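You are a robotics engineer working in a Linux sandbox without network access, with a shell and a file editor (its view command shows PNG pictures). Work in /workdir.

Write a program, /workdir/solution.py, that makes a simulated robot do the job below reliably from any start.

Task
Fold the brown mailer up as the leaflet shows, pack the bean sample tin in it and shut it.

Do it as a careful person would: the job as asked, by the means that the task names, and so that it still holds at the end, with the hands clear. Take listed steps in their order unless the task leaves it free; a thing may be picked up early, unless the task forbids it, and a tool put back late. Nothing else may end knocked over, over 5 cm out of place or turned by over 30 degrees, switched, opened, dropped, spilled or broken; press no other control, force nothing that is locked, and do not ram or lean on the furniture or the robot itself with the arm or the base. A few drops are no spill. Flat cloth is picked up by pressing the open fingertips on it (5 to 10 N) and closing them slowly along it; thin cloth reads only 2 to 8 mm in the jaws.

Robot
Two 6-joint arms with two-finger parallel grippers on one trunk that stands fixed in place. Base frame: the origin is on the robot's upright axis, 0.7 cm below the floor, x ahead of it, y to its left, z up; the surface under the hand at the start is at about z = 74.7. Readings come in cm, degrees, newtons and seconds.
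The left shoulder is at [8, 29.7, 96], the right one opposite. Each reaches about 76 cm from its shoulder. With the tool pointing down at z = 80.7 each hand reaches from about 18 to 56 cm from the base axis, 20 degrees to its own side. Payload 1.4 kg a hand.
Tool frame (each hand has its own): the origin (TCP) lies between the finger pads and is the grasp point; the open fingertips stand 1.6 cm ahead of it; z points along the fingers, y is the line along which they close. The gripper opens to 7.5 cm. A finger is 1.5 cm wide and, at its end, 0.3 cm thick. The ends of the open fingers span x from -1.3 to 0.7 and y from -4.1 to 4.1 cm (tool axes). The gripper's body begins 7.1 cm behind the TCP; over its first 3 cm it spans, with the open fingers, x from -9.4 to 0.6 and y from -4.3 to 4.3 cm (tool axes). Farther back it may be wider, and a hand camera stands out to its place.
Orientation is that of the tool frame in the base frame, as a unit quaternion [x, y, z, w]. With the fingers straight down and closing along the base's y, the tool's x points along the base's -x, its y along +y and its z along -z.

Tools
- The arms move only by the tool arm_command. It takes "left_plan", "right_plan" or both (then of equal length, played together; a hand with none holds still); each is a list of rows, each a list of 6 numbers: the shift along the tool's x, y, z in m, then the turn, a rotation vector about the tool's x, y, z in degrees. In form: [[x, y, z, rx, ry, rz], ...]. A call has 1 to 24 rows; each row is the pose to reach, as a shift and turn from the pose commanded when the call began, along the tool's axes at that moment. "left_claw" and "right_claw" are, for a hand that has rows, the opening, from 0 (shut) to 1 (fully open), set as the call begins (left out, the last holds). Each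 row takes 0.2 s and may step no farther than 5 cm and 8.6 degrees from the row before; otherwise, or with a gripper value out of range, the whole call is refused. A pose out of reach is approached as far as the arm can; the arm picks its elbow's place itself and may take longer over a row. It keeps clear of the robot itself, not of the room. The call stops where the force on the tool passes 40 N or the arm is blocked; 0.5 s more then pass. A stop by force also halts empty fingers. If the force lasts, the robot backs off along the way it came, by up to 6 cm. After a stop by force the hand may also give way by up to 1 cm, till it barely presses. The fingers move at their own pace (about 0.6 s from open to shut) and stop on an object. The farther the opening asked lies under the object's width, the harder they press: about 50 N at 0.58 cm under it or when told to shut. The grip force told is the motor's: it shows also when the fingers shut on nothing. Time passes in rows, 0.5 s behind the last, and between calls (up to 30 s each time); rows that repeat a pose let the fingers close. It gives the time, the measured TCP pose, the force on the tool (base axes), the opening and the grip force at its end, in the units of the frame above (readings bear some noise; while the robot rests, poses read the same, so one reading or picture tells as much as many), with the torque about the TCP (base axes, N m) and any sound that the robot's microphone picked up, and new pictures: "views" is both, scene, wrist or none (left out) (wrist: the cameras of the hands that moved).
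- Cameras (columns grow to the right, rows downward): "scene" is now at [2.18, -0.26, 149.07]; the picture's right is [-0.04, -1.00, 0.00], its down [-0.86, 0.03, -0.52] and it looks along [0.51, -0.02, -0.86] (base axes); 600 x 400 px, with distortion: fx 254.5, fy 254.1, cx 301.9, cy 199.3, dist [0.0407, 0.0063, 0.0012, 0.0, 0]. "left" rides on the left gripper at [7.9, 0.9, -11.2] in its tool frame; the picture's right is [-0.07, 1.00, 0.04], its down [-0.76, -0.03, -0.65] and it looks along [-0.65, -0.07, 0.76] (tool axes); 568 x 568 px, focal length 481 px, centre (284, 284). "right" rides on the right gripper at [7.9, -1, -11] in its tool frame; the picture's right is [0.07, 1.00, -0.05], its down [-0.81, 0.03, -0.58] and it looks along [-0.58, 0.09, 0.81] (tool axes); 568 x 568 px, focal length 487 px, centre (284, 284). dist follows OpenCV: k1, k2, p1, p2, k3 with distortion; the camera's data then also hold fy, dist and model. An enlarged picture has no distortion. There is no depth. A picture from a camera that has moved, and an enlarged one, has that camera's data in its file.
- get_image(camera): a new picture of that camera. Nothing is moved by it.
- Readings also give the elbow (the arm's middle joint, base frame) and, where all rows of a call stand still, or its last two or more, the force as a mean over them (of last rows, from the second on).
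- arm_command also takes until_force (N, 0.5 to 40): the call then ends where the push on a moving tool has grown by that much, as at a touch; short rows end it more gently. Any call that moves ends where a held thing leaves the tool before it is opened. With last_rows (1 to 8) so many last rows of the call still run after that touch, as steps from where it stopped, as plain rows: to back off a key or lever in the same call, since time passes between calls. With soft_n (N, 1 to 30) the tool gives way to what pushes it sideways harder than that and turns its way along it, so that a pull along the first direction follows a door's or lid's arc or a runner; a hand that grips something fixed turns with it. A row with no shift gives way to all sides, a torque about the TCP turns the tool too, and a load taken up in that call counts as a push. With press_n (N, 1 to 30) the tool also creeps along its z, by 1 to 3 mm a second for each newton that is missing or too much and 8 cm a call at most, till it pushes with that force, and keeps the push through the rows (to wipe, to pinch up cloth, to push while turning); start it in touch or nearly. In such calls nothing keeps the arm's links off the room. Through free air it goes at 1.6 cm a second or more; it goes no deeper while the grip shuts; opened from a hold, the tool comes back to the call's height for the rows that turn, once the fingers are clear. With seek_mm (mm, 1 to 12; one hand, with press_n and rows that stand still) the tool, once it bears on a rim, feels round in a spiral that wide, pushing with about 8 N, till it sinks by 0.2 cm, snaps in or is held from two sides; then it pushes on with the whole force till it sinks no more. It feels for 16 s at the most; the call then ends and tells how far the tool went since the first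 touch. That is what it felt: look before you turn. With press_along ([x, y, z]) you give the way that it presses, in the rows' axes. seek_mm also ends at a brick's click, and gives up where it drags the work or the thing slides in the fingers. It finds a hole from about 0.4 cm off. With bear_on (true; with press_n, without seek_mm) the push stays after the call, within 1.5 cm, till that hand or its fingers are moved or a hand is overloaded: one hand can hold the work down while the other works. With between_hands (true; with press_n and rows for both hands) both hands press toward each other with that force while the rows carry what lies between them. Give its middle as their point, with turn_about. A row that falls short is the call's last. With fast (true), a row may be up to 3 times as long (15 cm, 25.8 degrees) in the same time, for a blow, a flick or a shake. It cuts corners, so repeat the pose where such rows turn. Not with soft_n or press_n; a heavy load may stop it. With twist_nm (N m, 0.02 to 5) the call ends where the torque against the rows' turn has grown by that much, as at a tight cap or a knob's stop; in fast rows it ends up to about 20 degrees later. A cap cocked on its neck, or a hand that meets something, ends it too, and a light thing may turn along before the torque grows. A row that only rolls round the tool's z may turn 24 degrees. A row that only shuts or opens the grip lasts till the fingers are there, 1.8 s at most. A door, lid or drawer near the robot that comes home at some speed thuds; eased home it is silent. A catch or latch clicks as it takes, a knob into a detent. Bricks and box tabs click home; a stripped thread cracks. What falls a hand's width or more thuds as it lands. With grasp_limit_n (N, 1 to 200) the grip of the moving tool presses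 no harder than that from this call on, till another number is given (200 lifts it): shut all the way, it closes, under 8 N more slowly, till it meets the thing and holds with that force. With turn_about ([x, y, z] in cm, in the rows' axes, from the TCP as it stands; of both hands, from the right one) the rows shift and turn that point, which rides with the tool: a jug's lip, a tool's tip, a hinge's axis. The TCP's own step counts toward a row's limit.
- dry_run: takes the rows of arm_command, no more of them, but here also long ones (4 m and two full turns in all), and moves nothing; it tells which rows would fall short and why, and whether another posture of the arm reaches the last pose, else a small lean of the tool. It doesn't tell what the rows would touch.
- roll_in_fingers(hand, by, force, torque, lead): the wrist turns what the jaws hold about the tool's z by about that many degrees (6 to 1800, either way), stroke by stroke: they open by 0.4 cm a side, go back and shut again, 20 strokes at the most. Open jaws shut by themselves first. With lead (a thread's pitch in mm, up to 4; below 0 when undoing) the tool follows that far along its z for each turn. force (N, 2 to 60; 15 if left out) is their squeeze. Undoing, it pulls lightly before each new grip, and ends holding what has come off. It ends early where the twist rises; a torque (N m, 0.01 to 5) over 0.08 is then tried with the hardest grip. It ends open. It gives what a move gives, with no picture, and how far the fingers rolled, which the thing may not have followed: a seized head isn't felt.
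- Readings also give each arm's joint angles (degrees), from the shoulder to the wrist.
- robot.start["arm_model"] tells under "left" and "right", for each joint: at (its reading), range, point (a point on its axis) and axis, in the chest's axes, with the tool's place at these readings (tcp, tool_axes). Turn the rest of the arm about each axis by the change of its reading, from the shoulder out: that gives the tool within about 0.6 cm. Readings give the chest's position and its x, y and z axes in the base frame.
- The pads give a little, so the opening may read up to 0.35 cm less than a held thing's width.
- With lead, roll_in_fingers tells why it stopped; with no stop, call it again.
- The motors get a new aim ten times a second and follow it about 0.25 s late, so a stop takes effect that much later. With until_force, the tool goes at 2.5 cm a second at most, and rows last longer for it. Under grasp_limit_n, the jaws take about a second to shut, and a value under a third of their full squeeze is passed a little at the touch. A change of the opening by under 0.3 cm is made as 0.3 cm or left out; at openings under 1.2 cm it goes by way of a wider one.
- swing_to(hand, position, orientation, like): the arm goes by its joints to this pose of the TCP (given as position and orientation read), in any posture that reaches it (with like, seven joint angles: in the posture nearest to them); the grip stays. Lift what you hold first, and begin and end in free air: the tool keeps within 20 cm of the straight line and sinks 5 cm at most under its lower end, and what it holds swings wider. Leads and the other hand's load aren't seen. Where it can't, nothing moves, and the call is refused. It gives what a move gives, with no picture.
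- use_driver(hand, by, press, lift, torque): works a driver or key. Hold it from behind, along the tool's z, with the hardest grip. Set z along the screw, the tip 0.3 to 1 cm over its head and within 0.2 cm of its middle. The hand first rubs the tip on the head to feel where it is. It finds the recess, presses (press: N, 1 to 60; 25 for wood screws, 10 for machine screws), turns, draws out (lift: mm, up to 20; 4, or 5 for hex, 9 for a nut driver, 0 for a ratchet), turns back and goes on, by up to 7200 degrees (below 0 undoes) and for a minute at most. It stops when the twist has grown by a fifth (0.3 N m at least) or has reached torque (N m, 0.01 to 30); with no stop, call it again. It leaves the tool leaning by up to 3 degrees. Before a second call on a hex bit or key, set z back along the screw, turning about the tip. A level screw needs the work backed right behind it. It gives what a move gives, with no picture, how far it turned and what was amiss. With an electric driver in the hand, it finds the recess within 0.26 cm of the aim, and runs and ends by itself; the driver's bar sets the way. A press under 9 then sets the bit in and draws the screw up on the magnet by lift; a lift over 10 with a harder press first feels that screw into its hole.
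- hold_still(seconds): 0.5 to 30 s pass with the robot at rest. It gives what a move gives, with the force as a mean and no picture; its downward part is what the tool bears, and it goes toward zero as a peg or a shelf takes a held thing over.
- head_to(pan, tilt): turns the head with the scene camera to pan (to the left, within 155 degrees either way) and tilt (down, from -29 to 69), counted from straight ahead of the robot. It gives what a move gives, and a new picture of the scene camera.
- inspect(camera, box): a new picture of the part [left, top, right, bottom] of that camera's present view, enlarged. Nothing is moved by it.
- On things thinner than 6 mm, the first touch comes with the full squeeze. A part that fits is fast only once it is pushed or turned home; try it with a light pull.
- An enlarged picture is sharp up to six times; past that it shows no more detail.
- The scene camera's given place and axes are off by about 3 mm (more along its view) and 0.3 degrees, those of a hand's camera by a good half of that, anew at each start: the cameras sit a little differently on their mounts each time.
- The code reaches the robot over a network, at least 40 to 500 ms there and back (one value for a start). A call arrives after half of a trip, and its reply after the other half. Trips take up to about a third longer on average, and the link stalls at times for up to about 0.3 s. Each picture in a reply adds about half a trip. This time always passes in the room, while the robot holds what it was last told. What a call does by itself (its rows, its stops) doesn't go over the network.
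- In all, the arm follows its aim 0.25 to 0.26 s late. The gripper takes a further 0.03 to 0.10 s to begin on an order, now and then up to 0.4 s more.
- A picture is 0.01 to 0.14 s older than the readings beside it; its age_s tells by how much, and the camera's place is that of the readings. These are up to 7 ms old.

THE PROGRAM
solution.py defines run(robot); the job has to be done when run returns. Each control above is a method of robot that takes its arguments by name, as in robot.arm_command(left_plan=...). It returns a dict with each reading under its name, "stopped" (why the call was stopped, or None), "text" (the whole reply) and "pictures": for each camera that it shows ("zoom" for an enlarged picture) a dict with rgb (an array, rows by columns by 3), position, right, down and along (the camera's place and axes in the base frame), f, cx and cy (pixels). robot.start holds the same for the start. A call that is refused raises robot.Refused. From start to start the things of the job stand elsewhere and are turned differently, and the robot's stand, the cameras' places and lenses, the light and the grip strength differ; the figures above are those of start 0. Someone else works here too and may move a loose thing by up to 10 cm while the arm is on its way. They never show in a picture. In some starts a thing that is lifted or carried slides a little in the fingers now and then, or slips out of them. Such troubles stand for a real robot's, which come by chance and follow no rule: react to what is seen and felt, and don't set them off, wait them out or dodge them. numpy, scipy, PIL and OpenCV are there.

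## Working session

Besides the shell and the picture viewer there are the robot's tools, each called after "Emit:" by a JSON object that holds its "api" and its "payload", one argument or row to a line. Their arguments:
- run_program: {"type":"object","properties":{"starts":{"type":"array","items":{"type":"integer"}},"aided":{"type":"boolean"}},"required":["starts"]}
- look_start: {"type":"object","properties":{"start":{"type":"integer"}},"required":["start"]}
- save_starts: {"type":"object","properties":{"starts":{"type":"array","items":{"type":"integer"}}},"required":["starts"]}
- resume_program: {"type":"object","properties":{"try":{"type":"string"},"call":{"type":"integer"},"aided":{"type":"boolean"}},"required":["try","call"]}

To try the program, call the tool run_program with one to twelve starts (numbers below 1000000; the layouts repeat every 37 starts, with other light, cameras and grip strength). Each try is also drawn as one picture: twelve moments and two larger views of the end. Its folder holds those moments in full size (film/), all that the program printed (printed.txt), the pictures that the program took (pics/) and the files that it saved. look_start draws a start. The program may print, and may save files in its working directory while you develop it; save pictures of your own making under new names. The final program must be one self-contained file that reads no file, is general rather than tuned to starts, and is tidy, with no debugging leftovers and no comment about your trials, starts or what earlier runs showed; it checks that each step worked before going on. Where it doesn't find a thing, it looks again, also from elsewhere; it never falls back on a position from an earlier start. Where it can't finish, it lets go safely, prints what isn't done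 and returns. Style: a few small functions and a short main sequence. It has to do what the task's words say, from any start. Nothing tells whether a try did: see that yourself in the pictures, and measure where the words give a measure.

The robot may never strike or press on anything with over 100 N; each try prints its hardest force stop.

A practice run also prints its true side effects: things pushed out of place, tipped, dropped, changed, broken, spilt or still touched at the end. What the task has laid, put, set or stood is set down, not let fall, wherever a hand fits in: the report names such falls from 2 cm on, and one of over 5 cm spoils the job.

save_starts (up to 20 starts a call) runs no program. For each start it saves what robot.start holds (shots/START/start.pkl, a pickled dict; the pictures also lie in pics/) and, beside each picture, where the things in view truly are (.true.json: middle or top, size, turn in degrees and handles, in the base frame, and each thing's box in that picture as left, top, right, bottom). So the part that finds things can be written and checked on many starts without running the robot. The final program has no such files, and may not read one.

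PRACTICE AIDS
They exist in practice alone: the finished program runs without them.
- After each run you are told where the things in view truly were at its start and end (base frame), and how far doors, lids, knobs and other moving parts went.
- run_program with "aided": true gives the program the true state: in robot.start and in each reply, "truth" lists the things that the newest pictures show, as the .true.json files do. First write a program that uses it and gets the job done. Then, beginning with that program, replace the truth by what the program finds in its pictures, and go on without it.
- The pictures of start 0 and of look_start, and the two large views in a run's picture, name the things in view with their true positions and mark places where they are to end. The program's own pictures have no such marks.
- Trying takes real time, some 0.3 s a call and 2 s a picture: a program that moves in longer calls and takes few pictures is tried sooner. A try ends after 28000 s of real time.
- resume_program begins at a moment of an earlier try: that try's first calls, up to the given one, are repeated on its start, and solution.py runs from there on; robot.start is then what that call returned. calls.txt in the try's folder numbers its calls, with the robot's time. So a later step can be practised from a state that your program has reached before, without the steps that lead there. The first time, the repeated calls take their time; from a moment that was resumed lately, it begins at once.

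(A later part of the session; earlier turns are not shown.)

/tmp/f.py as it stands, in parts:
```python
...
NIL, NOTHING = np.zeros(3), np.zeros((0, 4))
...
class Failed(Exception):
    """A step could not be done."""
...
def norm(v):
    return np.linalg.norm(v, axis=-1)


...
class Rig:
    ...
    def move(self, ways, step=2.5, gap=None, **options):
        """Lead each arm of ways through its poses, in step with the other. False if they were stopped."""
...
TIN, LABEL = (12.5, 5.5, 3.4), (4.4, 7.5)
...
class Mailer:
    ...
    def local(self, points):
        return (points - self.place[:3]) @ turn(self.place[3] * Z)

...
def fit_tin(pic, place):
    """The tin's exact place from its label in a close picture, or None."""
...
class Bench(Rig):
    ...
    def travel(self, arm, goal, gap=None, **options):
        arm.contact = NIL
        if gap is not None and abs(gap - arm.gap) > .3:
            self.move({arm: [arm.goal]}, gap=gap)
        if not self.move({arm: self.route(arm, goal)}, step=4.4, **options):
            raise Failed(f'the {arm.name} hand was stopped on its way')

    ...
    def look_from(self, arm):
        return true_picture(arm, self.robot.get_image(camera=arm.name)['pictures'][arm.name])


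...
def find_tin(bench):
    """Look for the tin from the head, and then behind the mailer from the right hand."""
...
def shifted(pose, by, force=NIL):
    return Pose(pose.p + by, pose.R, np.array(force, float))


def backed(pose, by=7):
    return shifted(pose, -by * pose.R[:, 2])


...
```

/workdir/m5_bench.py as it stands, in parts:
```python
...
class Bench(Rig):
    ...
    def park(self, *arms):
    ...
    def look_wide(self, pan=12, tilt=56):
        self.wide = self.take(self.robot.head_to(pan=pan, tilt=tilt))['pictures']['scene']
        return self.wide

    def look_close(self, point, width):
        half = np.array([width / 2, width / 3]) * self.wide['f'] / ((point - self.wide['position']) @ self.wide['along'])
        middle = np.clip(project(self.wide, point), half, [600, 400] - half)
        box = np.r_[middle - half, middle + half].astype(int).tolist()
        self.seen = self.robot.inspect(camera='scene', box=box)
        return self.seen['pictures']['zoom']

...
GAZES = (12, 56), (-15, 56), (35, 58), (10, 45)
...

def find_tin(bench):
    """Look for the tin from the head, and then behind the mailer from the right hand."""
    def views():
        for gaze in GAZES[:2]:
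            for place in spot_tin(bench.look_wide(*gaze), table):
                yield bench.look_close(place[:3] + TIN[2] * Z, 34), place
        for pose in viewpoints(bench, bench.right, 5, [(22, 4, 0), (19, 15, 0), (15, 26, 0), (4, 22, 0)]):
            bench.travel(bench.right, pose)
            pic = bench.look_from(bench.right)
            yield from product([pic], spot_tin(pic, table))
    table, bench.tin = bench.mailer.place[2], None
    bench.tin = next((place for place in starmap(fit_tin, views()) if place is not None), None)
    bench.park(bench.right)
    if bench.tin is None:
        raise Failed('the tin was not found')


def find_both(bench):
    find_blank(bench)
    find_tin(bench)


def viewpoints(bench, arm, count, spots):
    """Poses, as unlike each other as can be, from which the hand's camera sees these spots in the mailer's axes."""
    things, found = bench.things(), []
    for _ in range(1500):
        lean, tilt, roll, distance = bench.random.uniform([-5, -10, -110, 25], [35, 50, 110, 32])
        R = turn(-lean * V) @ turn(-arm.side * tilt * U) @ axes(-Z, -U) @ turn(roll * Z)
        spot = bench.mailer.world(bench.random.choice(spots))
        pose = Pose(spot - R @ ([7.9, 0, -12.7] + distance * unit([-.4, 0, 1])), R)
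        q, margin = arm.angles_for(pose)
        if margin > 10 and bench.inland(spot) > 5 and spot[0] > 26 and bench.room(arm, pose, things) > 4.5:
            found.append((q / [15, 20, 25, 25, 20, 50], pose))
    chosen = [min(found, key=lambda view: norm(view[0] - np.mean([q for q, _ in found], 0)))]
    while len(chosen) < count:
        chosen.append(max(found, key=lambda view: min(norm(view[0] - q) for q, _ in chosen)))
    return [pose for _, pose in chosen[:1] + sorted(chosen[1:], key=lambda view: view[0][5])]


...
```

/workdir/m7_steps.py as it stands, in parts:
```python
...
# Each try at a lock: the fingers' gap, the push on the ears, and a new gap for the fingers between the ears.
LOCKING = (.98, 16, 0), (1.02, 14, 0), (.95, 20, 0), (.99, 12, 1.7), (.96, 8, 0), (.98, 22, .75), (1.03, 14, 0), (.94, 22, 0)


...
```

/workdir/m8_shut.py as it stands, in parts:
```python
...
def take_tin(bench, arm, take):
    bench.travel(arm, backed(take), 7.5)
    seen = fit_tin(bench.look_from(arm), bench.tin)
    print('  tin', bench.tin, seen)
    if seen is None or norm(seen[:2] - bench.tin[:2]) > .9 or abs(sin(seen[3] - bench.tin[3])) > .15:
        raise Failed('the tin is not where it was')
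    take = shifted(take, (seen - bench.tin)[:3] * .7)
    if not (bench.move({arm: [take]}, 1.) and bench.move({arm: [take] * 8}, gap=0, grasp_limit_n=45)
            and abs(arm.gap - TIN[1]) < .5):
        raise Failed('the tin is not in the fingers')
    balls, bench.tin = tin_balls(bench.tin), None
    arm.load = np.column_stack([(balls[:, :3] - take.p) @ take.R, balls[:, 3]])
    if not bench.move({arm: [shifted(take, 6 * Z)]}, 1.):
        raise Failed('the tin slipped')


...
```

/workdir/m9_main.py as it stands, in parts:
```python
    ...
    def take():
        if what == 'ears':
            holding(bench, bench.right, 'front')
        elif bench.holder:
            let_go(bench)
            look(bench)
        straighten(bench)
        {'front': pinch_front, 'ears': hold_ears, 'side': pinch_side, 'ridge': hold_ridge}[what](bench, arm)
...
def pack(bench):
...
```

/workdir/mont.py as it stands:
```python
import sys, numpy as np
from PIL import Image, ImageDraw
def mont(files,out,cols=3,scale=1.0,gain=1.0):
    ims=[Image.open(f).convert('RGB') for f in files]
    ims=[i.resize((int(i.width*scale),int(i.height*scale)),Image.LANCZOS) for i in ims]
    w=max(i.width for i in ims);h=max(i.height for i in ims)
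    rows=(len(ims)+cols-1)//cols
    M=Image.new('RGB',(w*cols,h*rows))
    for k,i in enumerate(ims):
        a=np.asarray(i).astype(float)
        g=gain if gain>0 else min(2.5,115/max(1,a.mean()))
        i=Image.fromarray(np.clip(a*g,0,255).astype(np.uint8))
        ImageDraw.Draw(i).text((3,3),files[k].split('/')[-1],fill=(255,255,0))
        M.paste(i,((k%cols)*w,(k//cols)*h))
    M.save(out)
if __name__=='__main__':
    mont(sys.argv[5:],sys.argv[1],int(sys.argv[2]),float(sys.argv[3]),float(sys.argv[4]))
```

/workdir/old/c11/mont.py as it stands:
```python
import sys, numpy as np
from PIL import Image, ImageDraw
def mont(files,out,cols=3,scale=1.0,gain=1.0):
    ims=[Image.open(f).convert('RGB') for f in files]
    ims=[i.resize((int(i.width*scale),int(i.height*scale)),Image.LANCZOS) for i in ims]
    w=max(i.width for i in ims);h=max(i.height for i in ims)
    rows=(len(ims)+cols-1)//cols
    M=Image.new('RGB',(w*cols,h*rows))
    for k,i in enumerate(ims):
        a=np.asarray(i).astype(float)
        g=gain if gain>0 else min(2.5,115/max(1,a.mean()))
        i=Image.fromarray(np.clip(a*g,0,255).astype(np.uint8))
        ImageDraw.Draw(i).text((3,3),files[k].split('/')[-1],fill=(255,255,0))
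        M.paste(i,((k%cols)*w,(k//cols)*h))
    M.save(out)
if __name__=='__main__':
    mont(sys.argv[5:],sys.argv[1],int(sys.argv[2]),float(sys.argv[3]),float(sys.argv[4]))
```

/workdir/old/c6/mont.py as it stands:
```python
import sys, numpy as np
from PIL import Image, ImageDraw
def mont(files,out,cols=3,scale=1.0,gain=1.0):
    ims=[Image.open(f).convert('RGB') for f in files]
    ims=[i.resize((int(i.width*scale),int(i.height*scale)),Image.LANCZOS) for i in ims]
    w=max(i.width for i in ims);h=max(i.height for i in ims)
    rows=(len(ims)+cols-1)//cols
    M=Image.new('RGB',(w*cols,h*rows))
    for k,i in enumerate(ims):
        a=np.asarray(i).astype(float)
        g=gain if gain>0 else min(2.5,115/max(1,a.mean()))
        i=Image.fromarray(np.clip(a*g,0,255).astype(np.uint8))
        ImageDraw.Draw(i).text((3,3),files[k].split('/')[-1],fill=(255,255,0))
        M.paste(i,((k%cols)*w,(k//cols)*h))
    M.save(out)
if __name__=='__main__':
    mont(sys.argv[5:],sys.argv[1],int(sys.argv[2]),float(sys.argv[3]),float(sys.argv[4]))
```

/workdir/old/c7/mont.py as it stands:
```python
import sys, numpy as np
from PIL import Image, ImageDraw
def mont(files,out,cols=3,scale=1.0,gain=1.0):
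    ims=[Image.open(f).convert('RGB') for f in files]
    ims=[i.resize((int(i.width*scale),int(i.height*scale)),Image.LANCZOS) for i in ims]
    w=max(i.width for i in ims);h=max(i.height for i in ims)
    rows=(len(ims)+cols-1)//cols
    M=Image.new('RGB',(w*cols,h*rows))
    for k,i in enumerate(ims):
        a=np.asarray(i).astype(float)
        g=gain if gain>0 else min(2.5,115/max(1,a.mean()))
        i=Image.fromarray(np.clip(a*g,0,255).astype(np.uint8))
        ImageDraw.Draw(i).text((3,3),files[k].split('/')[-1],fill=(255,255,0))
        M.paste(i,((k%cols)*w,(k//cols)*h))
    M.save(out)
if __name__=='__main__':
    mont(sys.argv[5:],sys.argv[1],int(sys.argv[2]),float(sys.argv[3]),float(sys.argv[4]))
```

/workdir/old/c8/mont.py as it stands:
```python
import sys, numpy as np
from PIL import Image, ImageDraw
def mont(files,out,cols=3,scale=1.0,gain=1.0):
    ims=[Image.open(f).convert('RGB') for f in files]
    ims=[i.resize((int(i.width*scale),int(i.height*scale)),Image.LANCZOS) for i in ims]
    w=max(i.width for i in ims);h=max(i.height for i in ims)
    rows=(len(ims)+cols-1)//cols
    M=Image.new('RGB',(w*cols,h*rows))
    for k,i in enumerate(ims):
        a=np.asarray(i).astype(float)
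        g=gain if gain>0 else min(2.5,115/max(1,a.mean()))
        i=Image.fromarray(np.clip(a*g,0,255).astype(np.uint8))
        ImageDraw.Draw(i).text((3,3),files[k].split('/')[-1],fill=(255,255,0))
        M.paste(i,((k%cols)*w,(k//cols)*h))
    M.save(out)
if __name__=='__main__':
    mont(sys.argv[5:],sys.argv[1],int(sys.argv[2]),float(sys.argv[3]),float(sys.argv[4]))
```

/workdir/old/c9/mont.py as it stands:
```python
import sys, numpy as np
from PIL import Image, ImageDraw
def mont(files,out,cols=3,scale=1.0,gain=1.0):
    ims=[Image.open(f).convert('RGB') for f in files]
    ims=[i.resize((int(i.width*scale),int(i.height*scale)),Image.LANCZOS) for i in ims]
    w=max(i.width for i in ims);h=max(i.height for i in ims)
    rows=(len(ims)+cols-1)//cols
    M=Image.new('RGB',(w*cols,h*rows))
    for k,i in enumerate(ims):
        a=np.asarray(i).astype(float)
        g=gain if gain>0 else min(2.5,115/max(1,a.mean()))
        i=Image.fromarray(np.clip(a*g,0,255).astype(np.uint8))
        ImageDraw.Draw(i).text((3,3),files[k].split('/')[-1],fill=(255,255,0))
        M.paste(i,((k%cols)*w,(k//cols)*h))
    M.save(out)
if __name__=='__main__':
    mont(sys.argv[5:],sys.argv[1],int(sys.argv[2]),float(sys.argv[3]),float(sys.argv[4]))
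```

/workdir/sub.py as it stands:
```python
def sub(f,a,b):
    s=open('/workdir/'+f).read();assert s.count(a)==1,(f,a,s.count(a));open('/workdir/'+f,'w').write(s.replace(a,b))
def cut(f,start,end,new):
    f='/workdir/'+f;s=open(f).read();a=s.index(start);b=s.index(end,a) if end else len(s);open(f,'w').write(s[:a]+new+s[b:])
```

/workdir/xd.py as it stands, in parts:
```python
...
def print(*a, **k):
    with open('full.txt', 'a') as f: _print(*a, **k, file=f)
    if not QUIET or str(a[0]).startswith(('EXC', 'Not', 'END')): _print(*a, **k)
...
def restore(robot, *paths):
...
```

```bash
cd /workdir && cat m4_vision.py; ls runs/114_start78/pics | tail -8
```

```text
# ---------------------------------------------------------------- seeing

def camera_axes(pic):
    return np.column_stack([pic['right'], pic['down'], pic['along']])


def project(pic, points):
    x, y, z = np.moveaxis((points - pic['position']) @ camera_axes(pic), -1, 0)
    x, y = x / np.maximum(z, .1), y / np.maximum(z, .1)
    k1, k2, p1, p2, k3 = pic.get('dist', np.zeros(5))
    r = x * x + y * y
    radial = 1 + r * (k1 + r * (k2 + r * k3))
    return np.stack([pic['f'] * (x * radial + 2 * p1 * x * y + p2 * (r + 2 * x * x)) + pic['cx'] - .5,
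                     pic.get('fy', pic['f']) * (y * radial + 2 * p2 * x * y + p1 * (r + 2 * y * y)) + pic['cy'] - .5], -1)


def sample(image, pixels):
    return map_coordinates(image, np.moveaxis(pixels[..., ::-1], -1, 0), order=1, mode='nearest')


def blur(image, sigma):
    return cv2.GaussianBlur(np.asarray(image, np.float32), (0, 0), sigma)


def redness(rgb):
    rgb = blur(rgb, 1.2) + 4
    return np.log(rgb[..., 0] / rgb[..., 1])


def signed_distance(mask):
    """Distance in pixels from the mask's border, negative inside."""
    outside, inside = (cv2.distanceTransform(m.astype(np.uint8), cv2.DIST_L2, 0) for m in (~mask, mask))
    return np.where(mask, .5 - inside, outside - .5)


def make_blank_map():
    numbers = np.zeros((2000, 2000), np.uint8)
    for number, panel in enumerate(PANELS.values(), 1):
        cv2.fillPoly(numbers, [np.int32((panel.corners[:, :2] + 40) * 25 * 16)], number, shift=4)
    return numbers


BLANK_MAP = make_blank_map()
BLANK_FIELD = signed_distance(BLANK_MAP > 0) / 25 + .02


def blank_distance(points):
    """How far points in the mailer's axes lie outside the flat blank's outline."""
    return sample(BLANK_FIELD, (points[..., :2] + 40) * 25)


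def outline_rays(pic):
    """Rays, in the camera's axes, along the border between brown card and green table."""
    red = redness(pic['rgb'])
    down, across = np.gradient(blur(red, 1.2))
    rows, columns = np.nonzero(cv2.Canny(np.int16(across * 1e4), np.int16(down * 1e4), 250, 400, L2gradient=True))
    pixels = np.column_stack([columns, rows])
    way = unit(np.column_stack([across[rows, columns], down[rows, columns]]))
    profile = sample(red, pixels + np.arange(-6, 7)[:, None, None] * way)
    low, high = profile[:2].mean(0), profile[-2:].mean(0)
    step = (high - low) * (high > .04) * (low > -.55)
    clean = step > max(.25, .8 * np.percentile(np.r_[step, 0], 85))
    shift = (.5 - (profile[2:-2] - low)[:, clean] / (high - low)[clean]).sum(0)
    pixels = (pixels[clean] + shift[:, None] * way[clean])[::3]
    return np.column_stack([pixels + .5 - [pic['cx'], pic['cy']], np.full(len(pixels), pic['f'])])


def outline_misfit(mailer, eye, rays):
    eye, rays = mailer.local(eye), rays @ turn(mailer.place[3] * Z)
    slopes = rays / np.minimum(rays[:, 2:], -1)
    return np.minimum(*(blank_distance(eye + (z - eye[2]) * slopes) for z in (0, CARD)))


def fit(misfit, start, spread, scales, usual=None):
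    """Robust least squares, from coarse to fine, with a weak pull towards the usual values."""
    usual, found = start if usual is None else usual, start
    for scale in scales:
        def cost(x):
            e = misfit(x) / scale
            return np.r_[.3 * e / np.hypot(1, e), (x - usual) / spread]
        found = least_squares(lambda t: cost(found + (t - 1) * spread), np.ones(len(start)), diff_step=.001,
                              max_nfev=12, ftol=1e-3).x * spread - spread + found
    return found


PLAN_STEP = .5
PLAN = np.stack(np.meshgrid(np.arange(0, 100, PLAN_STEP), np.arange(-65, 85, PLAN_STEP), [0.]), -1)[:, :, 0]


def from_above(pic, height):
    """The picture redrawn as a plan of the level at this height."""
    return cv2.remap(pic['rgb'], np.float32(project(pic, PLAN + height * Z)), None, cv2.INTER_LINEAR)


def matches(plan, weights, reach, yaws):
    """Where and how turned a pattern of weights fits a plan, best first: the match, x, y and the yaw."""
    count = int(reach / PLAN_STEP)
    grid = np.stack(np.meshgrid(*[np.arange(-count, count + 1) * PLAN_STEP] * 2, [0.]), -1)[:, :, 0]
    plan = np.pad(np.float32(plan), count, mode='edge')
    fits = np.array([cv2.matchTemplate(plan, np.float32(high / high.sum() - low / low.sum()), cv2.TM_CCORR)
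                     for high, low in (weights(grid @ turn(yaw * Z)) for yaw in yaws)])
    while True:
        k, row, column = np.unravel_index(fits.argmax(), fits.shape)
        yield fits.max(), *PLAN[row, column, :2], yaws[k]
        fits[:, norm(PLAN - PLAN[row, column]) < reach] = -9


def spot_blank(pic, table):
    """The rough place of the flat blank in a wide picture, or None."""
    def weights(points):
        return blank_distance(points) < 0, abs(blank_distance(points) - 2) < 2
    plan = np.clip(redness(from_above(pic, table)), -.2, .2)
    match, x, y, yaw = next(matches(plan, weights, 37, range(-225, 135, 5)))
    return [x, y, table, yaw] if match > .13 else None


def spot_tin(pic, table):
    """The likeliest places of the tin in a wide picture, by its pale label between the dark teal ends."""
    def weights(points):
        along, across = abs(points[..., 0]), abs(points[..., 1])
        return (along < 3.3) & (across < 1.8), (abs(along - 5.2) < .9) & (across < 2.4)
    red, green, blue = np.moveaxis(np.log(blur(from_above(pic, table + TIN[2]), .5) + 8), -1, 0)
    teal = (green + blue) / 2 - red
    pale = cv2.morphologyEx(np.minimum(red, blue + .2), cv2.MORPH_TOPHAT, np.ones((15, 15)))
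    teal = cv2.morphologyEx(teal, cv2.MORPH_TOPHAT, np.ones((19, 19)))
    found = matches(np.minimum(pale, .6) - np.minimum(teal, .6), weights, 7, range(0, 180, 10))
    return [np.array([x, y, table, yaw]) for match, x, y, yaw in islice(found, 4) if match > .45]


def fit_tin(pic, place):
    """The tin's exact place from its label in a close picture, or None."""
    def colour(points):
        return np.log([sample(channel, project(pic, points)) + 8 for channel in np.moveaxis(blur(pic['rgb'], 1), -1, 0)])
    grid = np.stack(np.meshgrid(*[np.arange(-100, 101) / 10] * 2, [TIN[2]]), -1)[:, :, 0] + place[:3]
    light = colour(grid)
    label = np.percentile(light[:, 80:121, 80:121], 80, (1, 2))
    pale = cv2.morphologyEx(np.uint8(light[0] > label[0] - .5), cv2.MORPH_OPEN, np.ones((3, 3)))
    for contour in cv2.findContours(pale, cv2.RETR_LIST, cv2.CHAIN_APPROX_SIMPLE)[0]:
        middle, sides, yaw = cv2.minAreaRect(contour)
        found = np.array([*grid[0, 0, :2] + np.array(middle) / 10, place[2], yaw + 90 * (sides[1] > sides[0])])
        if norm(np.sort(sides) / 10 - LABEL) < .8:
            red, _, blue = label[:, None] - colour(Mailer(found).world(np.array([[5, 0, TIN[2]], [-5, 0, TIN[2]]])))
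            if np.minimum(blue, red - blue).max() > .3:
                return found
    return None


def map_table(pic, mailer):
    """The table's front and right edges (inward normals and offsets), and balls that fence off the leaflet."""
    red = redness(from_above(pic, mailer.place[2]))
    distance = blank_distance(mailer.local(PLAN))
    table, card = np.percentile(red[abs(distance - 4) < 2], 40), np.median(red[distance < -1])
    green = cv2.morphologyEx(np.uint8(red < .75 * table + .25 * card), cv2.MORPH_OPEN, np.ones((7, 7)))
    _, labels = cv2.connectedComponents(green | np.uint8(distance < 2))
    top = (labels == np.median(labels[distance < 0])) & (green > 0)
    points = PLAN[top]

    def support(way):
        return np.sum((points @ way < (points @ way).min() + 1) & (points[:, 0] > MOUNT_SHADOW + 2))
    inward = max((turn(angle * Z) @ U for angle in np.arange(-35, 80, .5)), key=support)
    offset = (points @ inward).min() - .5
    normals = np.column_stack([inward, np.cross(Z, inward)])
    strange = np.uint8(~top & (distance > 2) & (PLAN @ inward > offset + 35) & (PLAN[..., 0] > MOUNT_SHADOW))
    strange = cv2.morphologyEx(strange, cv2.MORPH_OPEN, cv2.getStructuringElement(cv2.MORPH_ELLIPSE, (17, 17)))
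    rim = PLAN[abs(signed_distance(strange > 0) + 6) < .5][::3]
    fence = [np.column_stack([rim + .5 * h * unit(rim) + (mailer.place[2] + h) * Z, np.full(len(rim), min(5, 3 + h / 5))])
             for h in range(1, 27, 5)]
    return (normals, (points @ normals).min(0) - .5), np.vstack(fence)


def fit_blank(pic, place, height_spread):
    rays = outline_rays(pic) @ camera_axes(pic).T

    def misfit(x):
        return outline_misfit(Mailer(x[:4]), pic['position'], rays) - x[4]
    found = fit(misfit, np.r_[place, 0], np.array([5, 5, height_spread, 15, .05]), (1.5, .5, .15))
    return found[:4], np.sum(abs(misfit(found)) < .2)


def take_view(arm, mailer, pic):
    """What is needed of a hand camera's picture: the joint angles, and the eye and rays in the hand's axes."""
    p, R, _ = arm.read
    return arm.link_angles(), R.T @ (pic['position'] - p), outline_rays(pic) @ camera_axes(pic).T @ R, mailer


def camera_mount(arm, q, errors):
    p, R, _ = arm.corrected(q, errors)
    return Pose(p + R @ errors[18:21], R @ turn(errors[21:]))


def true_picture(arm, pic):
    """A hand camera's picture with the camera's place as calibrated."""
    p, R, _ = camera_mount(arm, arm.link_angles(), arm.errors)
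    R = R @ arm.read.R.T
    return {**pic, 'position': p + R @ (pic['position'] - arm.read.p), **{way: R @ pic[way] for way in ('right', 'down', 'along')}}


def locate_hand(arm, view, scales):
    """The pose of the camera's mount at which the flat blank looks as in this view, or None."""
    q, eye, rays, mailer = view
    p, R, _ = camera_mount(arm, q, arm.errors)
    rays = rays[abs(outline_misfit(mailer, p + R @ eye, rays @ R.T)) < 2.5 * scales[0]]

    def misfit(x):
        return outline_misfit(mailer, p + x[:3] + turn(x[3:]) @ R @ eye, rays @ (turn(x[3:]) @ R).T)
    found = fit(misfit, np.zeros(6), np.repeat([.7, 2.5], 3), scales)
    if np.sum(abs(misfit(found)) < .1) < max(80, .6 * len(rays)):
        return None
    return Pose(p + found[:3], turn(found[3:]) @ R)


def fit_arm(arm, views):
    """Fit the arm's errors to its views of the flat blank. Gives the number of views that agree."""
    def misfit(errors):
        pairs = [(camera_mount(arm, q, errors), pose) for q, pose in seen if pose is not None]
        return np.ravel([[a.p - b.p, turn_of(a.R @ b.R.T) / 4] for a, b in pairs])
    for scales in ((1.6, .6, .2, .06), (.5, .2, .06)):
        seen = [(view[0], locate_hand(arm, view, scales)) for view in views]
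        arm.errors = fit(misfit, arm.errors, 12 * ERROR_SPREAD, (1, .3), USUAL_ERRORS)
    return np.sum(norm(misfit(arm.errors).reshape(-1, 6)) < .5)

692_zoom.json
692_zoom.png
693_scene.json
693_scene.png
694_zoom.json
694_zoom.png
695_scene.json
695_scene.png
```

```bash
cd /workdir && F=""; for s in 78 39 74 75 77 80 84 85 89 91 92 93; do F="$F $(ls runs/114_start$s/pics/*right.png | tail -1)"; done; echo $F | cut -c1-100; python mont.py /tmp/m.png 4 0.5 1 $F
```

```text
runs/114_start78/pics/689_right.png runs/114_start39/pics/684_right.png runs/114_start74/pics/604_ri
```

View /tmp/m.png

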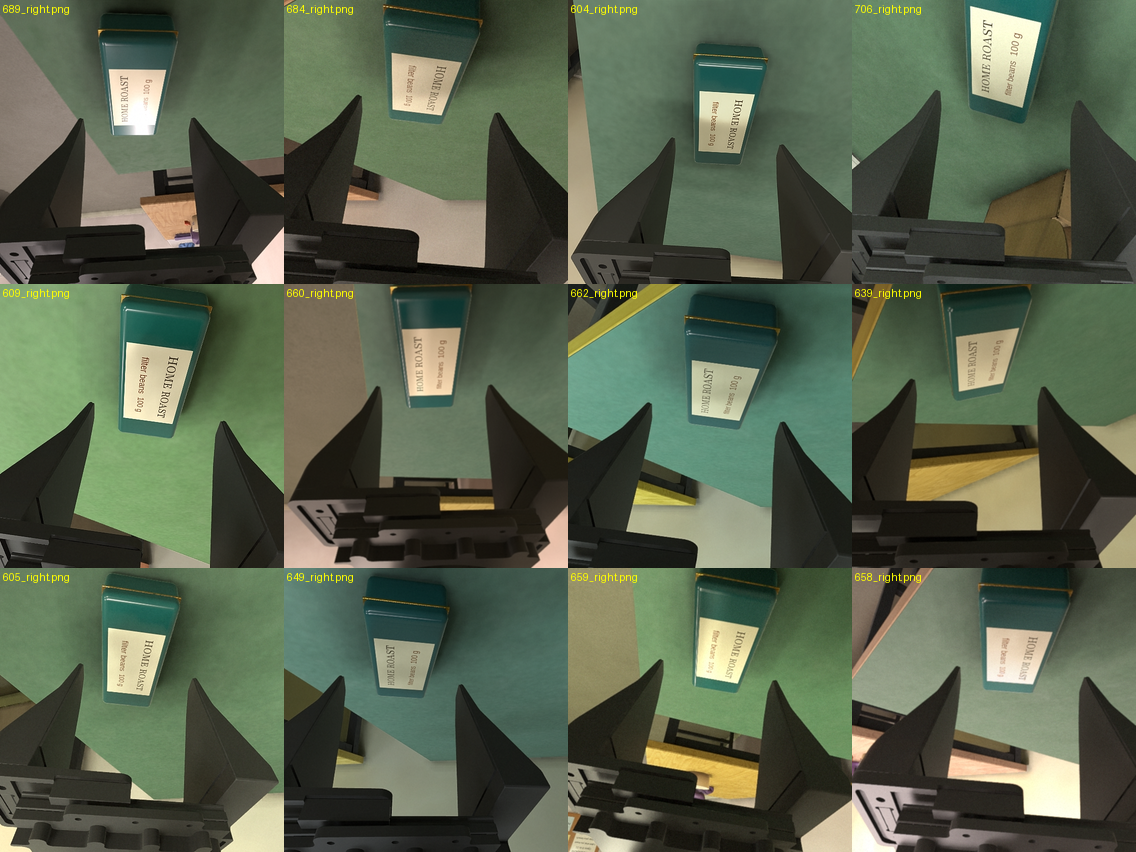

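```bash
cd /workdir && cat x7.py x8.py; cat > e.py <<'E'
from sub import *
sub('m8_shut.py','''    bench.travel(arm, backed(take), 7.5)
    seen = fit_tin(bench.look_from(arm), bench.tin)
    print('  tin', bench.tin, seen)
''','''    for aside in 0, 4, -4:
        bench.travel(arm, shifted(backed(take, 7 + abs(aside)), aside * take.R[:, 1]), 7.5)
        seen = fit_tin(bench.look_from(arm), bench.tin)
        print('  tin', bench.tin, seen)
        if seen is not None:
            break
''')
sub('m8_shut.py','bench.move({arm: [take]}, 1.) and','bench.move({arm: [backed(take, 6), take]}, 1.) and')
sub('m7_steps.py','''LOCKING = (.98, 16, 0), (1.02, 14, 0), (.95, 20, 0), (.99, 12, 1.7), (.96, 8, 0), (.98, 22, .75), (1.03, 14, 0), (.94, 22, 0)
''','''LOCKING = ((.98, 16, 0), (1, 14, 0), (.96, 20, 0), (.99, 12, 1.7), (.97, 8, 0), (.98, 22, .75), (1.02, 14, 0), (.95, 22, 0),
           (.98, 14, 2.1), (1, 10, 0))
''')
E
python e.py; cat > x7.py <<'E'
def main(robot):
    global spot_tin
    b=restore(robot,'114_start78/c582');L,R=b.arms
    _s=spot_tin
    spot_tin=lambda pic,t: [] if pic['rgb'].shape[0]==400 else _s(pic,t)
    t=b.tin.copy();find_tin(b);print('END wrist',t,b.tin,b.robot.n)
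    spot_tin=_s
    pack(b);print('END',b.packed)
    spot_tin=lambda pic,t: [] if pic['rgb'].shape[0]==400 else _s(pic,t)
    find_tin(b);print('END wrist',b.mailer.local(b.tin[:3]),b.robot.n)
E
./mk x7.py
```

```text
def main(robot):
    b=restore(robot,'107_start18/c418','107_start2/c479','107_start8/c411');L,R=b.arms
    fold(b, 'lid', -30, lean_lid, high=-4, held=(L, 'ears'))
    lock_side(b, R, 'ears');look(b)
def main(robot):
    global QUIET;QUIET=False
    b=restore(robot,'103_start1/c50','103_start2/c52','103_start10/c52','103_start16/c50','103_start19/c54',*[f[14:-3] for f in __import__('glob').glob('/workdir/runs/103_start14/c??.ck')]);L,R=b.arms
    clear_station(b);print(b.tin)
```

Emit:
{"api": "resume_program", "payload": {
  "try": "114_start78",
  "call": 582,
  "aided": true
}}

```text
start 78: the program ran to its end; ended at 1659 s after 17 calls; force stops 0; side effects: none; picture: runs/115_start78/film.png
truly, at the start (base frame, cm): brown mailer middle [34.8, 10.8, 73.4], turned -18.0 degrees; bean sample tin middle [58.4, -18.2, 74.9], turned 92.0 degrees; brown mailer inside top [34.9, 11.2, 73.5], turned -18.0 degrees; brown mailer back wall middle [37.9, 20.1, 73.4], turned to -0.0 degrees (shut 90.0, open 0.0); brown mailer left back ear middle [25.0, 24.3, 73.4], turned to 0.0 degrees (shut 90.0, open 0.0); brown mailer lid middle [40.9, 29.3, 73.4], turned to -0.0 degrees (shut 90.0, open 0.0); brown mailer left lid wing middle [29.5, 33.2, 73.4], turned to 0.0 degrees (shut 90.0, open 0.0); brown mailer left outer wall middle [21.5, 15.2, 73.4], turned to 0.0 degrees (shut 90.0, open 0.0); brown mailer left wall top middle [18.2, 16.4, 73.4], turned to 0.0 degrees (shut 90.0, open 0.0); brown mailer right back ear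 middle [50.6, 15.7, 73.4], turned to 0.0 degrees (shut 90.0, open 0.0); brown mailer right lid wing middle [52.4, 25.6, 73.4], turned to 0.0 degrees (shut 90.0, open 0.0); brown mailer tuck flap middle [43.9, 38.1, 73.4], turned to -0.0 degrees (shut 90.0, open 0.0); brown mailer front wall middle [31.7, 1.5, 73.4], turned to 0.0 degrees (shut 90.0, open 0.0); brown mailer right outer wall middle [48.0, 6.4, 73.4], turned to 0.0 degrees (shut 90.0, open 0.0); brown mailer left front ear middle [18.9, 5.9, 73.4], turned to -0.0 degrees (shut 90.0, open 0.0); brown mailer right wall top middle [51.3, 5.3, 73.4], turned to 0.0 degrees (shut 90.0, open 0.0)
truly, at the end (base frame, cm): brown mailer middle [42.7, 1.1, 73.4], turned -91.0 degrees; bean sample tin middle [60.3, -33.6, 74.9], turned 121.0 degrees; brown mailer inside top [43.1, 1.1, 73.5], turned -91.0 degrees
truly, parts that move: brown mailer back wall turns from 90 (shut) to 0 (open) degrees: -0 at the start, -0 to 137.1 on the way, 89.8 at the end; brown mailer left back ear turns from 90 (shut) to 0 (open) degrees: 0 at the start, -8.4 to 169.5 on the way, 89.6 at the end; brown mailer lid turns from 90 (shut) to 0 (open) degrees: -0 at the start, -23.9 to 8.4 on the way, -9.3 at the end; brown mailer left lid wing turns from 90 (shut) to 0 (open) degrees: 0 at the start, -14.2 to 0.1 on the way, -2.1 at the end; brown mailer left outer wall turns from 90 (shut) to 0 (open) degrees: 0 at the start, 0 to 90.5 on the way, 89.6 at the end; brown mailer left wall top turns from 90 (shut) to 0 (open) degrees: 0 at the start, -0.3 to 104.6 on the way, 91.4 at the end; brown mailer right back ear turns from 90 (shut) to 0 (open) degrees: 0 at the start, -3 to 158.8 on the way, 89.6 at the end; brown mailer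 right lid wing turns from 90 (shut) to 0 (open) degrees: 0 at the start, 0 to 5.8 on the way, 1.2 at the end
EXC Failed('the tin was not found') [('main', 2125), ('find_tin', 898)]
END 1599s
```

```bash
cd /workdir && python mont.py /tmp/m.png 5 0.4 1 $(ls runs/115_start78/pics/*right.png | tail -5)
```

```text
(no output)
```

View /tmp/m.png

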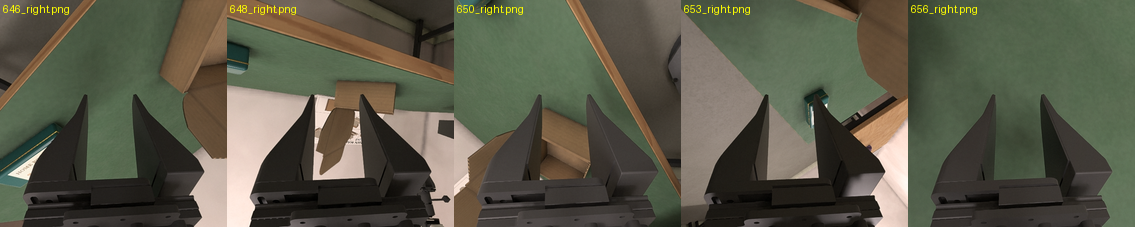

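```bash
cd /workdir && cat > e.py <<'E'
from sub import *
cut('m5_bench.py','def find_tin','def find_both','''def find_tin(bench):
    """Look for the tin from the head; then from the right hand, where it last was and behind the mailer."""
    def views():
        for gaze in GAZES[:2]:
            for place in spot_tin(bench.look_wide(*gaze), table):
                yield bench.look_close(place[:3] + TIN[2] * Z, 34), place
        for count, spots in (3, [last]), (5, [(22, 4, 0), (19, 15, 0), (15, 26, 0), (4, 22, 0)]):
            for pose in viewpoints(bench, bench.right, count, spots):
                bench.travel(bench.right, pose, 7.5)
                pic = bench.look_from(bench.right)
                yield from product([pic], spot_tin(pic, table))
    last = NIL if bench.tin is None else bench.mailer.local(bench.tin[:3])
    table, bench.tin = bench.mailer.place[2], None
    bench.tin = next((place for place in starmap(fit_tin, views()) if place is not None), None)
    bench.park(bench.right)
    if bench.tin is None:
        raise Failed('the tin was not found')


''')
sub('m5_bench.py','''    chosen = [min(found, key=lambda view: norm(view[0] - np.mean([q for q, _ in found], 0)))]
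    while len(chosen) < count:
''','''    middle = sum(q for q, _ in found) / max(len(found), 1)
    chosen = sorted(found, key=lambda view: norm(view[0] - middle))[:1]
    while len(chosen) < min(count, len(found)):
''')
E
python e.py; ./mk x7.py
```

```text
(no output)
```

Emit:
{"api": "resume_program", "payload": {
  "try": "114_start78",
  "call": 582,
  "aided": true
}}

```text
start 78: the program ran to its end; ended at 1772 s after 65 calls; force stops 0; side effects: none; picture: runs/116_start78/film.png
truly, at the start (base frame, cm): brown mailer middle [34.8, 10.8, 73.4], turned -18.0 degrees; bean sample tin middle [58.4, -18.2, 74.9], turned 92.0 degrees; brown mailer inside top [34.9, 11.2, 73.5], turned -18.0 degrees; brown mailer back wall middle [37.9, 20.1, 73.4], turned to -0.0 degrees (shut 90.0, open 0.0); brown mailer left back ear middle [25.0, 24.3, 73.4], turned to 0.0 degrees (shut 90.0, open 0.0); brown mailer lid middle [40.9, 29.3, 73.4], turned to -0.0 degrees (shut 90.0, open 0.0); brown mailer left lid wing middle [29.5, 33.2, 73.4], turned to 0.0 degrees (shut 90.0, open 0.0); brown mailer left outer wall middle [21.5, 15.2, 73.4], turned to 0.0 degrees (shut 90.0, open 0.0); brown mailer left wall top middle [18.2, 16.4, 73.4], turned to 0.0 degrees (shut 90.0, open 0.0); brown mailer right back ear middle [50.6, 15.7, 73.4], turned to 0.0 degrees (shut 90.0, open 0.0); brown mailer right lid wing middle [52.4, 25.6, 73.4], turned to 0.0 degrees (shut 90.0, open 0.0); brown mailer tuck flap middle [43.9, 38.1, 73.4], turned to -0.0 degrees (shut 90.0, open 0.0); brown mailer front wall middle [31.7, 1.5, 73.4], turned to 0.0 degrees (shut 90.0, open 0.0); brown mailer right outer wall middle [48.0, 6.4, 73.4], turned to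 0.0 degrees (shut 90.0, open 0.0); brown mailer left front ear middle [18.9, 5.9, 73.4], turned to -0.0 degrees (shut 90.0, open 0.0); brown mailer right wall top middle [51.3, 5.3, 73.4], turned to 0.0 degrees (shut 90.0, open 0.0)
truly, at the end (base frame, cm): bean sample tin middle [60.3, -33.6, 74.9], turned 121.0 degrees
truly, parts that move: brown mailer back wall turns from 90 (shut) to 0 (open) degrees: -0 at the start, -0 to 89.8 on the way, 89.8 at the end; brown mailer left back ear turns from 90 (shut) to 0 (open) degrees: 0 at the start, 0 to 0 on the way, 0 at the end; brown mailer lid turns from 90 (shut) to 0 (open) degrees: -0 at the start, -9.3 to -0 on the way, -9.3 at the end; brown mailer left lid wing turns from 90 (shut) to 0 (open) degrees: 0 at the start, -2.1 to 0 on the way, -2.1 at the end; brown mailer left outer wall turns from 90 (shut) to 0 (open) degrees: 0 at the start, 0 to 0 on the way, 0 at the end; brown mailer left wall top turns from 90 (shut) to 0 (open) degrees: 0 at the start, 0 to 0 on the way, 0 at the end; brown mailer right back ear turns from 90 (shut) to 0 (open) degrees: 0 at the start, 0 to 0 on the way, 0 at the end; brown mailer right lid wing turns from 90 (shut) to 0 (open) degrees: 0 at the start, 0 to 1.2 on the way, 1.2 at the end
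END wrist [ 60.2 -33.5  74.1 121.3] [ 60.1 -33.4  74.1 121.5] 588
EXC Failed('could not pack the tin') [('main', 2130), ('pack', 1979), ('ensure', 1858)]
END 102s
```

```bash
cd /workdir && cat runs/116_start78/full.txt | cut -c1-200;  python mont.py /tmp/m.png 6 0.35 1 $(ls runs/116_start78/pics/*right.png | awk -F/ '$4>"644"')
```

```text
from 114_start78/c582 0.18162277660171378
END wrist [ 60.2 -33.5  74.1 121.3] [ 60.1 -33.4  74.1 121.5] 588
## 590 pack the tin 12s
  tin [ 60.2 -33.5  74.1 121.3] None
Trying to pack the tin: the right hand finds no free way
  LOOK 0 moved [ 0.1 -0.1  0.2]  | vision 784 [-0.1  0.  -0.4] 
## 598 pack the tin 25s
  tin [ 60.2 -33.5  74.1 121.2] None
Trying to pack the tin: the right hand finds no free way
  LOOK 1 moved [ 0.1 -0.   0.4]  | vision 784 [-0.1  0.  -0.4] 
## 606 pack the tin 39s
  tin [ 60.2 -33.5  74.1 121.2] None
Trying to pack the tin: the right hand finds no free way
  LOOK 2 moved [ 0.1 -0.   0.4]  | vision 784 [-0.1  0.  -0.4] 
## 614 pack the tin 53s
  tin [ 60.2 -33.5  74.1 121.2] None
Trying to pack the tin: the right hand finds no free way
  LOOK 3 moved [ 0.1 -0.   0.4]  | vision 784 [-0.1  0.  -0.4] 
## 622 pack the tin 66s
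  tin [ 60.2 -33.5  74.1 121.2] None
Trying to pack the tin: the right hand finds no free way
  LOOK 4 moved [ 0.1 -0.   0.4]  | vision 784 [-0.1  0.  -0.4] 
## 630 pack the tin 79s
  tin [ 60.2 -33.5  74.1 121.3] None
Trying to pack the tin: the right hand finds no free way
  LOOK 5 moved [ 0.1 -0.   0.4]  | vision 784 [-0.1  0.  -0.4] 
## 638 pack the tin 91s
  tin [ 60.2 -33.5  74.1 121.2] None
Trying to pack the tin: the right hand finds no free way
  LOOK 6 moved [ 0.1 -0.   0.4]  | vision 784 [-0.1  0.  -0.4] 
EXC Failed('could not pack the tin') [('main', 2130), ('pack', 1979), ('ensure', 1858)]
END 102s
```

View /tmp/m.png

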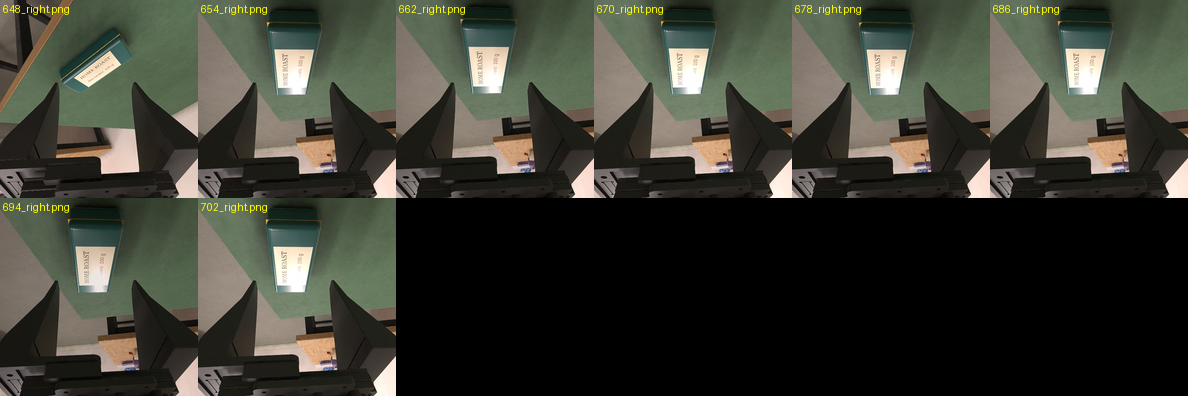

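```bash
cd /workdir && cat > e.py <<'E'
from sub import *
cut('m8_shut.py','    for aside in 0, 4, -4','    if seen is None or','''    def sight(pose):
        bench.travel(arm, pose, 7.5)
        return fit_tin(bench.look_from(arm), bench.tin)
    seen = sight(backed(take))
    if seen is None:
        seen = first_found(map(sight, viewpoints(bench, arm, 2, [bench.mailer.local(bench.tin[:3])])))
        bench.travel(arm, backed(take))
    print('  tin', bench.tin, seen)
''')
sub('m8_shut.py','bench.move({arm: [backed(take, 6), take]}, 1.) and','bench.move({arm: [take]}, 1.) and')
sub('m5_bench.py','next((place for place in starmap(fit_tin, views()) if place is not None), None)','first_found(starmap(fit_tin, views()))')
sub('m5_bench.py','def find_tin','''def first_found(places):
    return next((place for place in places if place is not None), None)


def find_tin''')
sub('x7.py',"t=b.tin.copy();find_tin(b);print('END wrist',t,b.tin,b.robot.n)","")
E
python e.py; ./mk x7.py
```

```text
(no output)
```

Emit:
{"api": "resume_program", "payload": {
  "try": "114_start78",
  "call": 582,
  "aided": true
}}

```text
start 78: the program ran to its end; ended at 1699 s after 32 calls; force stops 0; side effects: none; picture: runs/117_start78/film.png
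truly, at the start (base frame, cm): brown mailer middle [34.8, 10.8, 73.4], turned -18.0 degrees; bean sample tin middle [58.4, -18.2, 74.9], turned 92.0 degrees; brown mailer inside top [34.9, 11.2, 73.5], turned -18.0 degrees; brown mailer back wall middle [37.9, 20.1, 73.4], turned to -0.0 degrees (shut 90.0, open 0.0); brown mailer left back ear middle [25.0, 24.3, 73.4], turned to 0.0 degrees (shut 90.0, open 0.0); brown mailer lid middle [40.9, 29.3, 73.4], turned to -0.0 degrees (shut 90.0, open 0.0); brown mailer left lid wing middle [29.5, 33.2, 73.4], turned to 0.0 degrees (shut 90.0, open 0.0); brown mailer left outer wall middle [21.5, 15.2, 73.4], turned to 0.0 degrees (shut 90.0, open 0.0); brown mailer left wall top middle [18.2, 16.4, 73.4], turned to 0.0 degrees (shut 90.0, open 0.0); brown mailer right back ear middle [50.6, 15.7, 73.4], turned to 0.0 degrees (shut 90.0, open 0.0); brown mailer right lid wing middle [52.4, 25.6, 73.4], turned to 0.0 degrees (shut 90.0, open 0.0); brown mailer tuck flap middle [43.9, 38.1, 73.4], turned to -0.0 degrees (shut 90.0, open 0.0); brown mailer front wall middle [31.7, 1.5, 73.4], turned to 0.0 degrees (shut 90.0, open 0.0); brown mailer right outer wall middle [48.0, 6.4, 73.4], turned to 0.0 degrees (shut 90.0, open 0.0); brown mailer left front ear middle [18.9, 5.9, 73.4], turned to -0.0 degrees (shut 90.0, open 0.0); brown mailer right wall top middle [51.3, 5.3, 73.4], turned to 0.0 degrees (shut 90.0, open 0.0)
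truly, at the end (base frame, cm): brown mailer middle [42.7, 1.1, 73.4], turned -91.0 degrees; bean sample tin middle [42.2, 2.0, 75.2], turned -92.0 degrees; brown mailer inside top [43.1, 1.1, 73.5], turned -91.0 degrees
truly, parts that move: brown mailer back wall turns from 90 (shut) to 0 (open) degrees: -0 at the start, -0 to 89.8 on the way, 89.8 at the end; brown mailer left back ear turns from 90 (shut) to 0 (open) degrees: 0 at the start, 0 to 0 on the way, 0 at the end; brown mailer lid turns from 90 (shut) to 0 (open) degrees: -0 at the start, -9.3 to -0 on the way, -9.2 at the end; brown mailer left lid wing turns from 90 (shut) to 0 (open) degrees: 0 at the start, -2.1 to 0 on the way, -2.1 at the end; brown mailer left outer wall turns from 90 (shut) to 0 (open) degrees: 0 at the start, 0 to 89.6 on the way, 89.6 at the end; brown mailer left wall top turns from 90 (shut) to 0 (open) degrees: 0 at the start, 0 to 91.4 on the way, 91.4 at the end; brown mailer right back ear turns from 90 (shut) to 0 (open) degrees: 0 at the start, 0 to 0 on the way, 0 at the end; brown mailer right lid wing turns from 90 (shut) to 0 (open) degrees: 0 at the start, 0 to 1.2 on the way, 1.2 at the end
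END [-0.9 -0.3  0. ]
END wrist [-1.  -0.2  0. ] 613
END 61s
```

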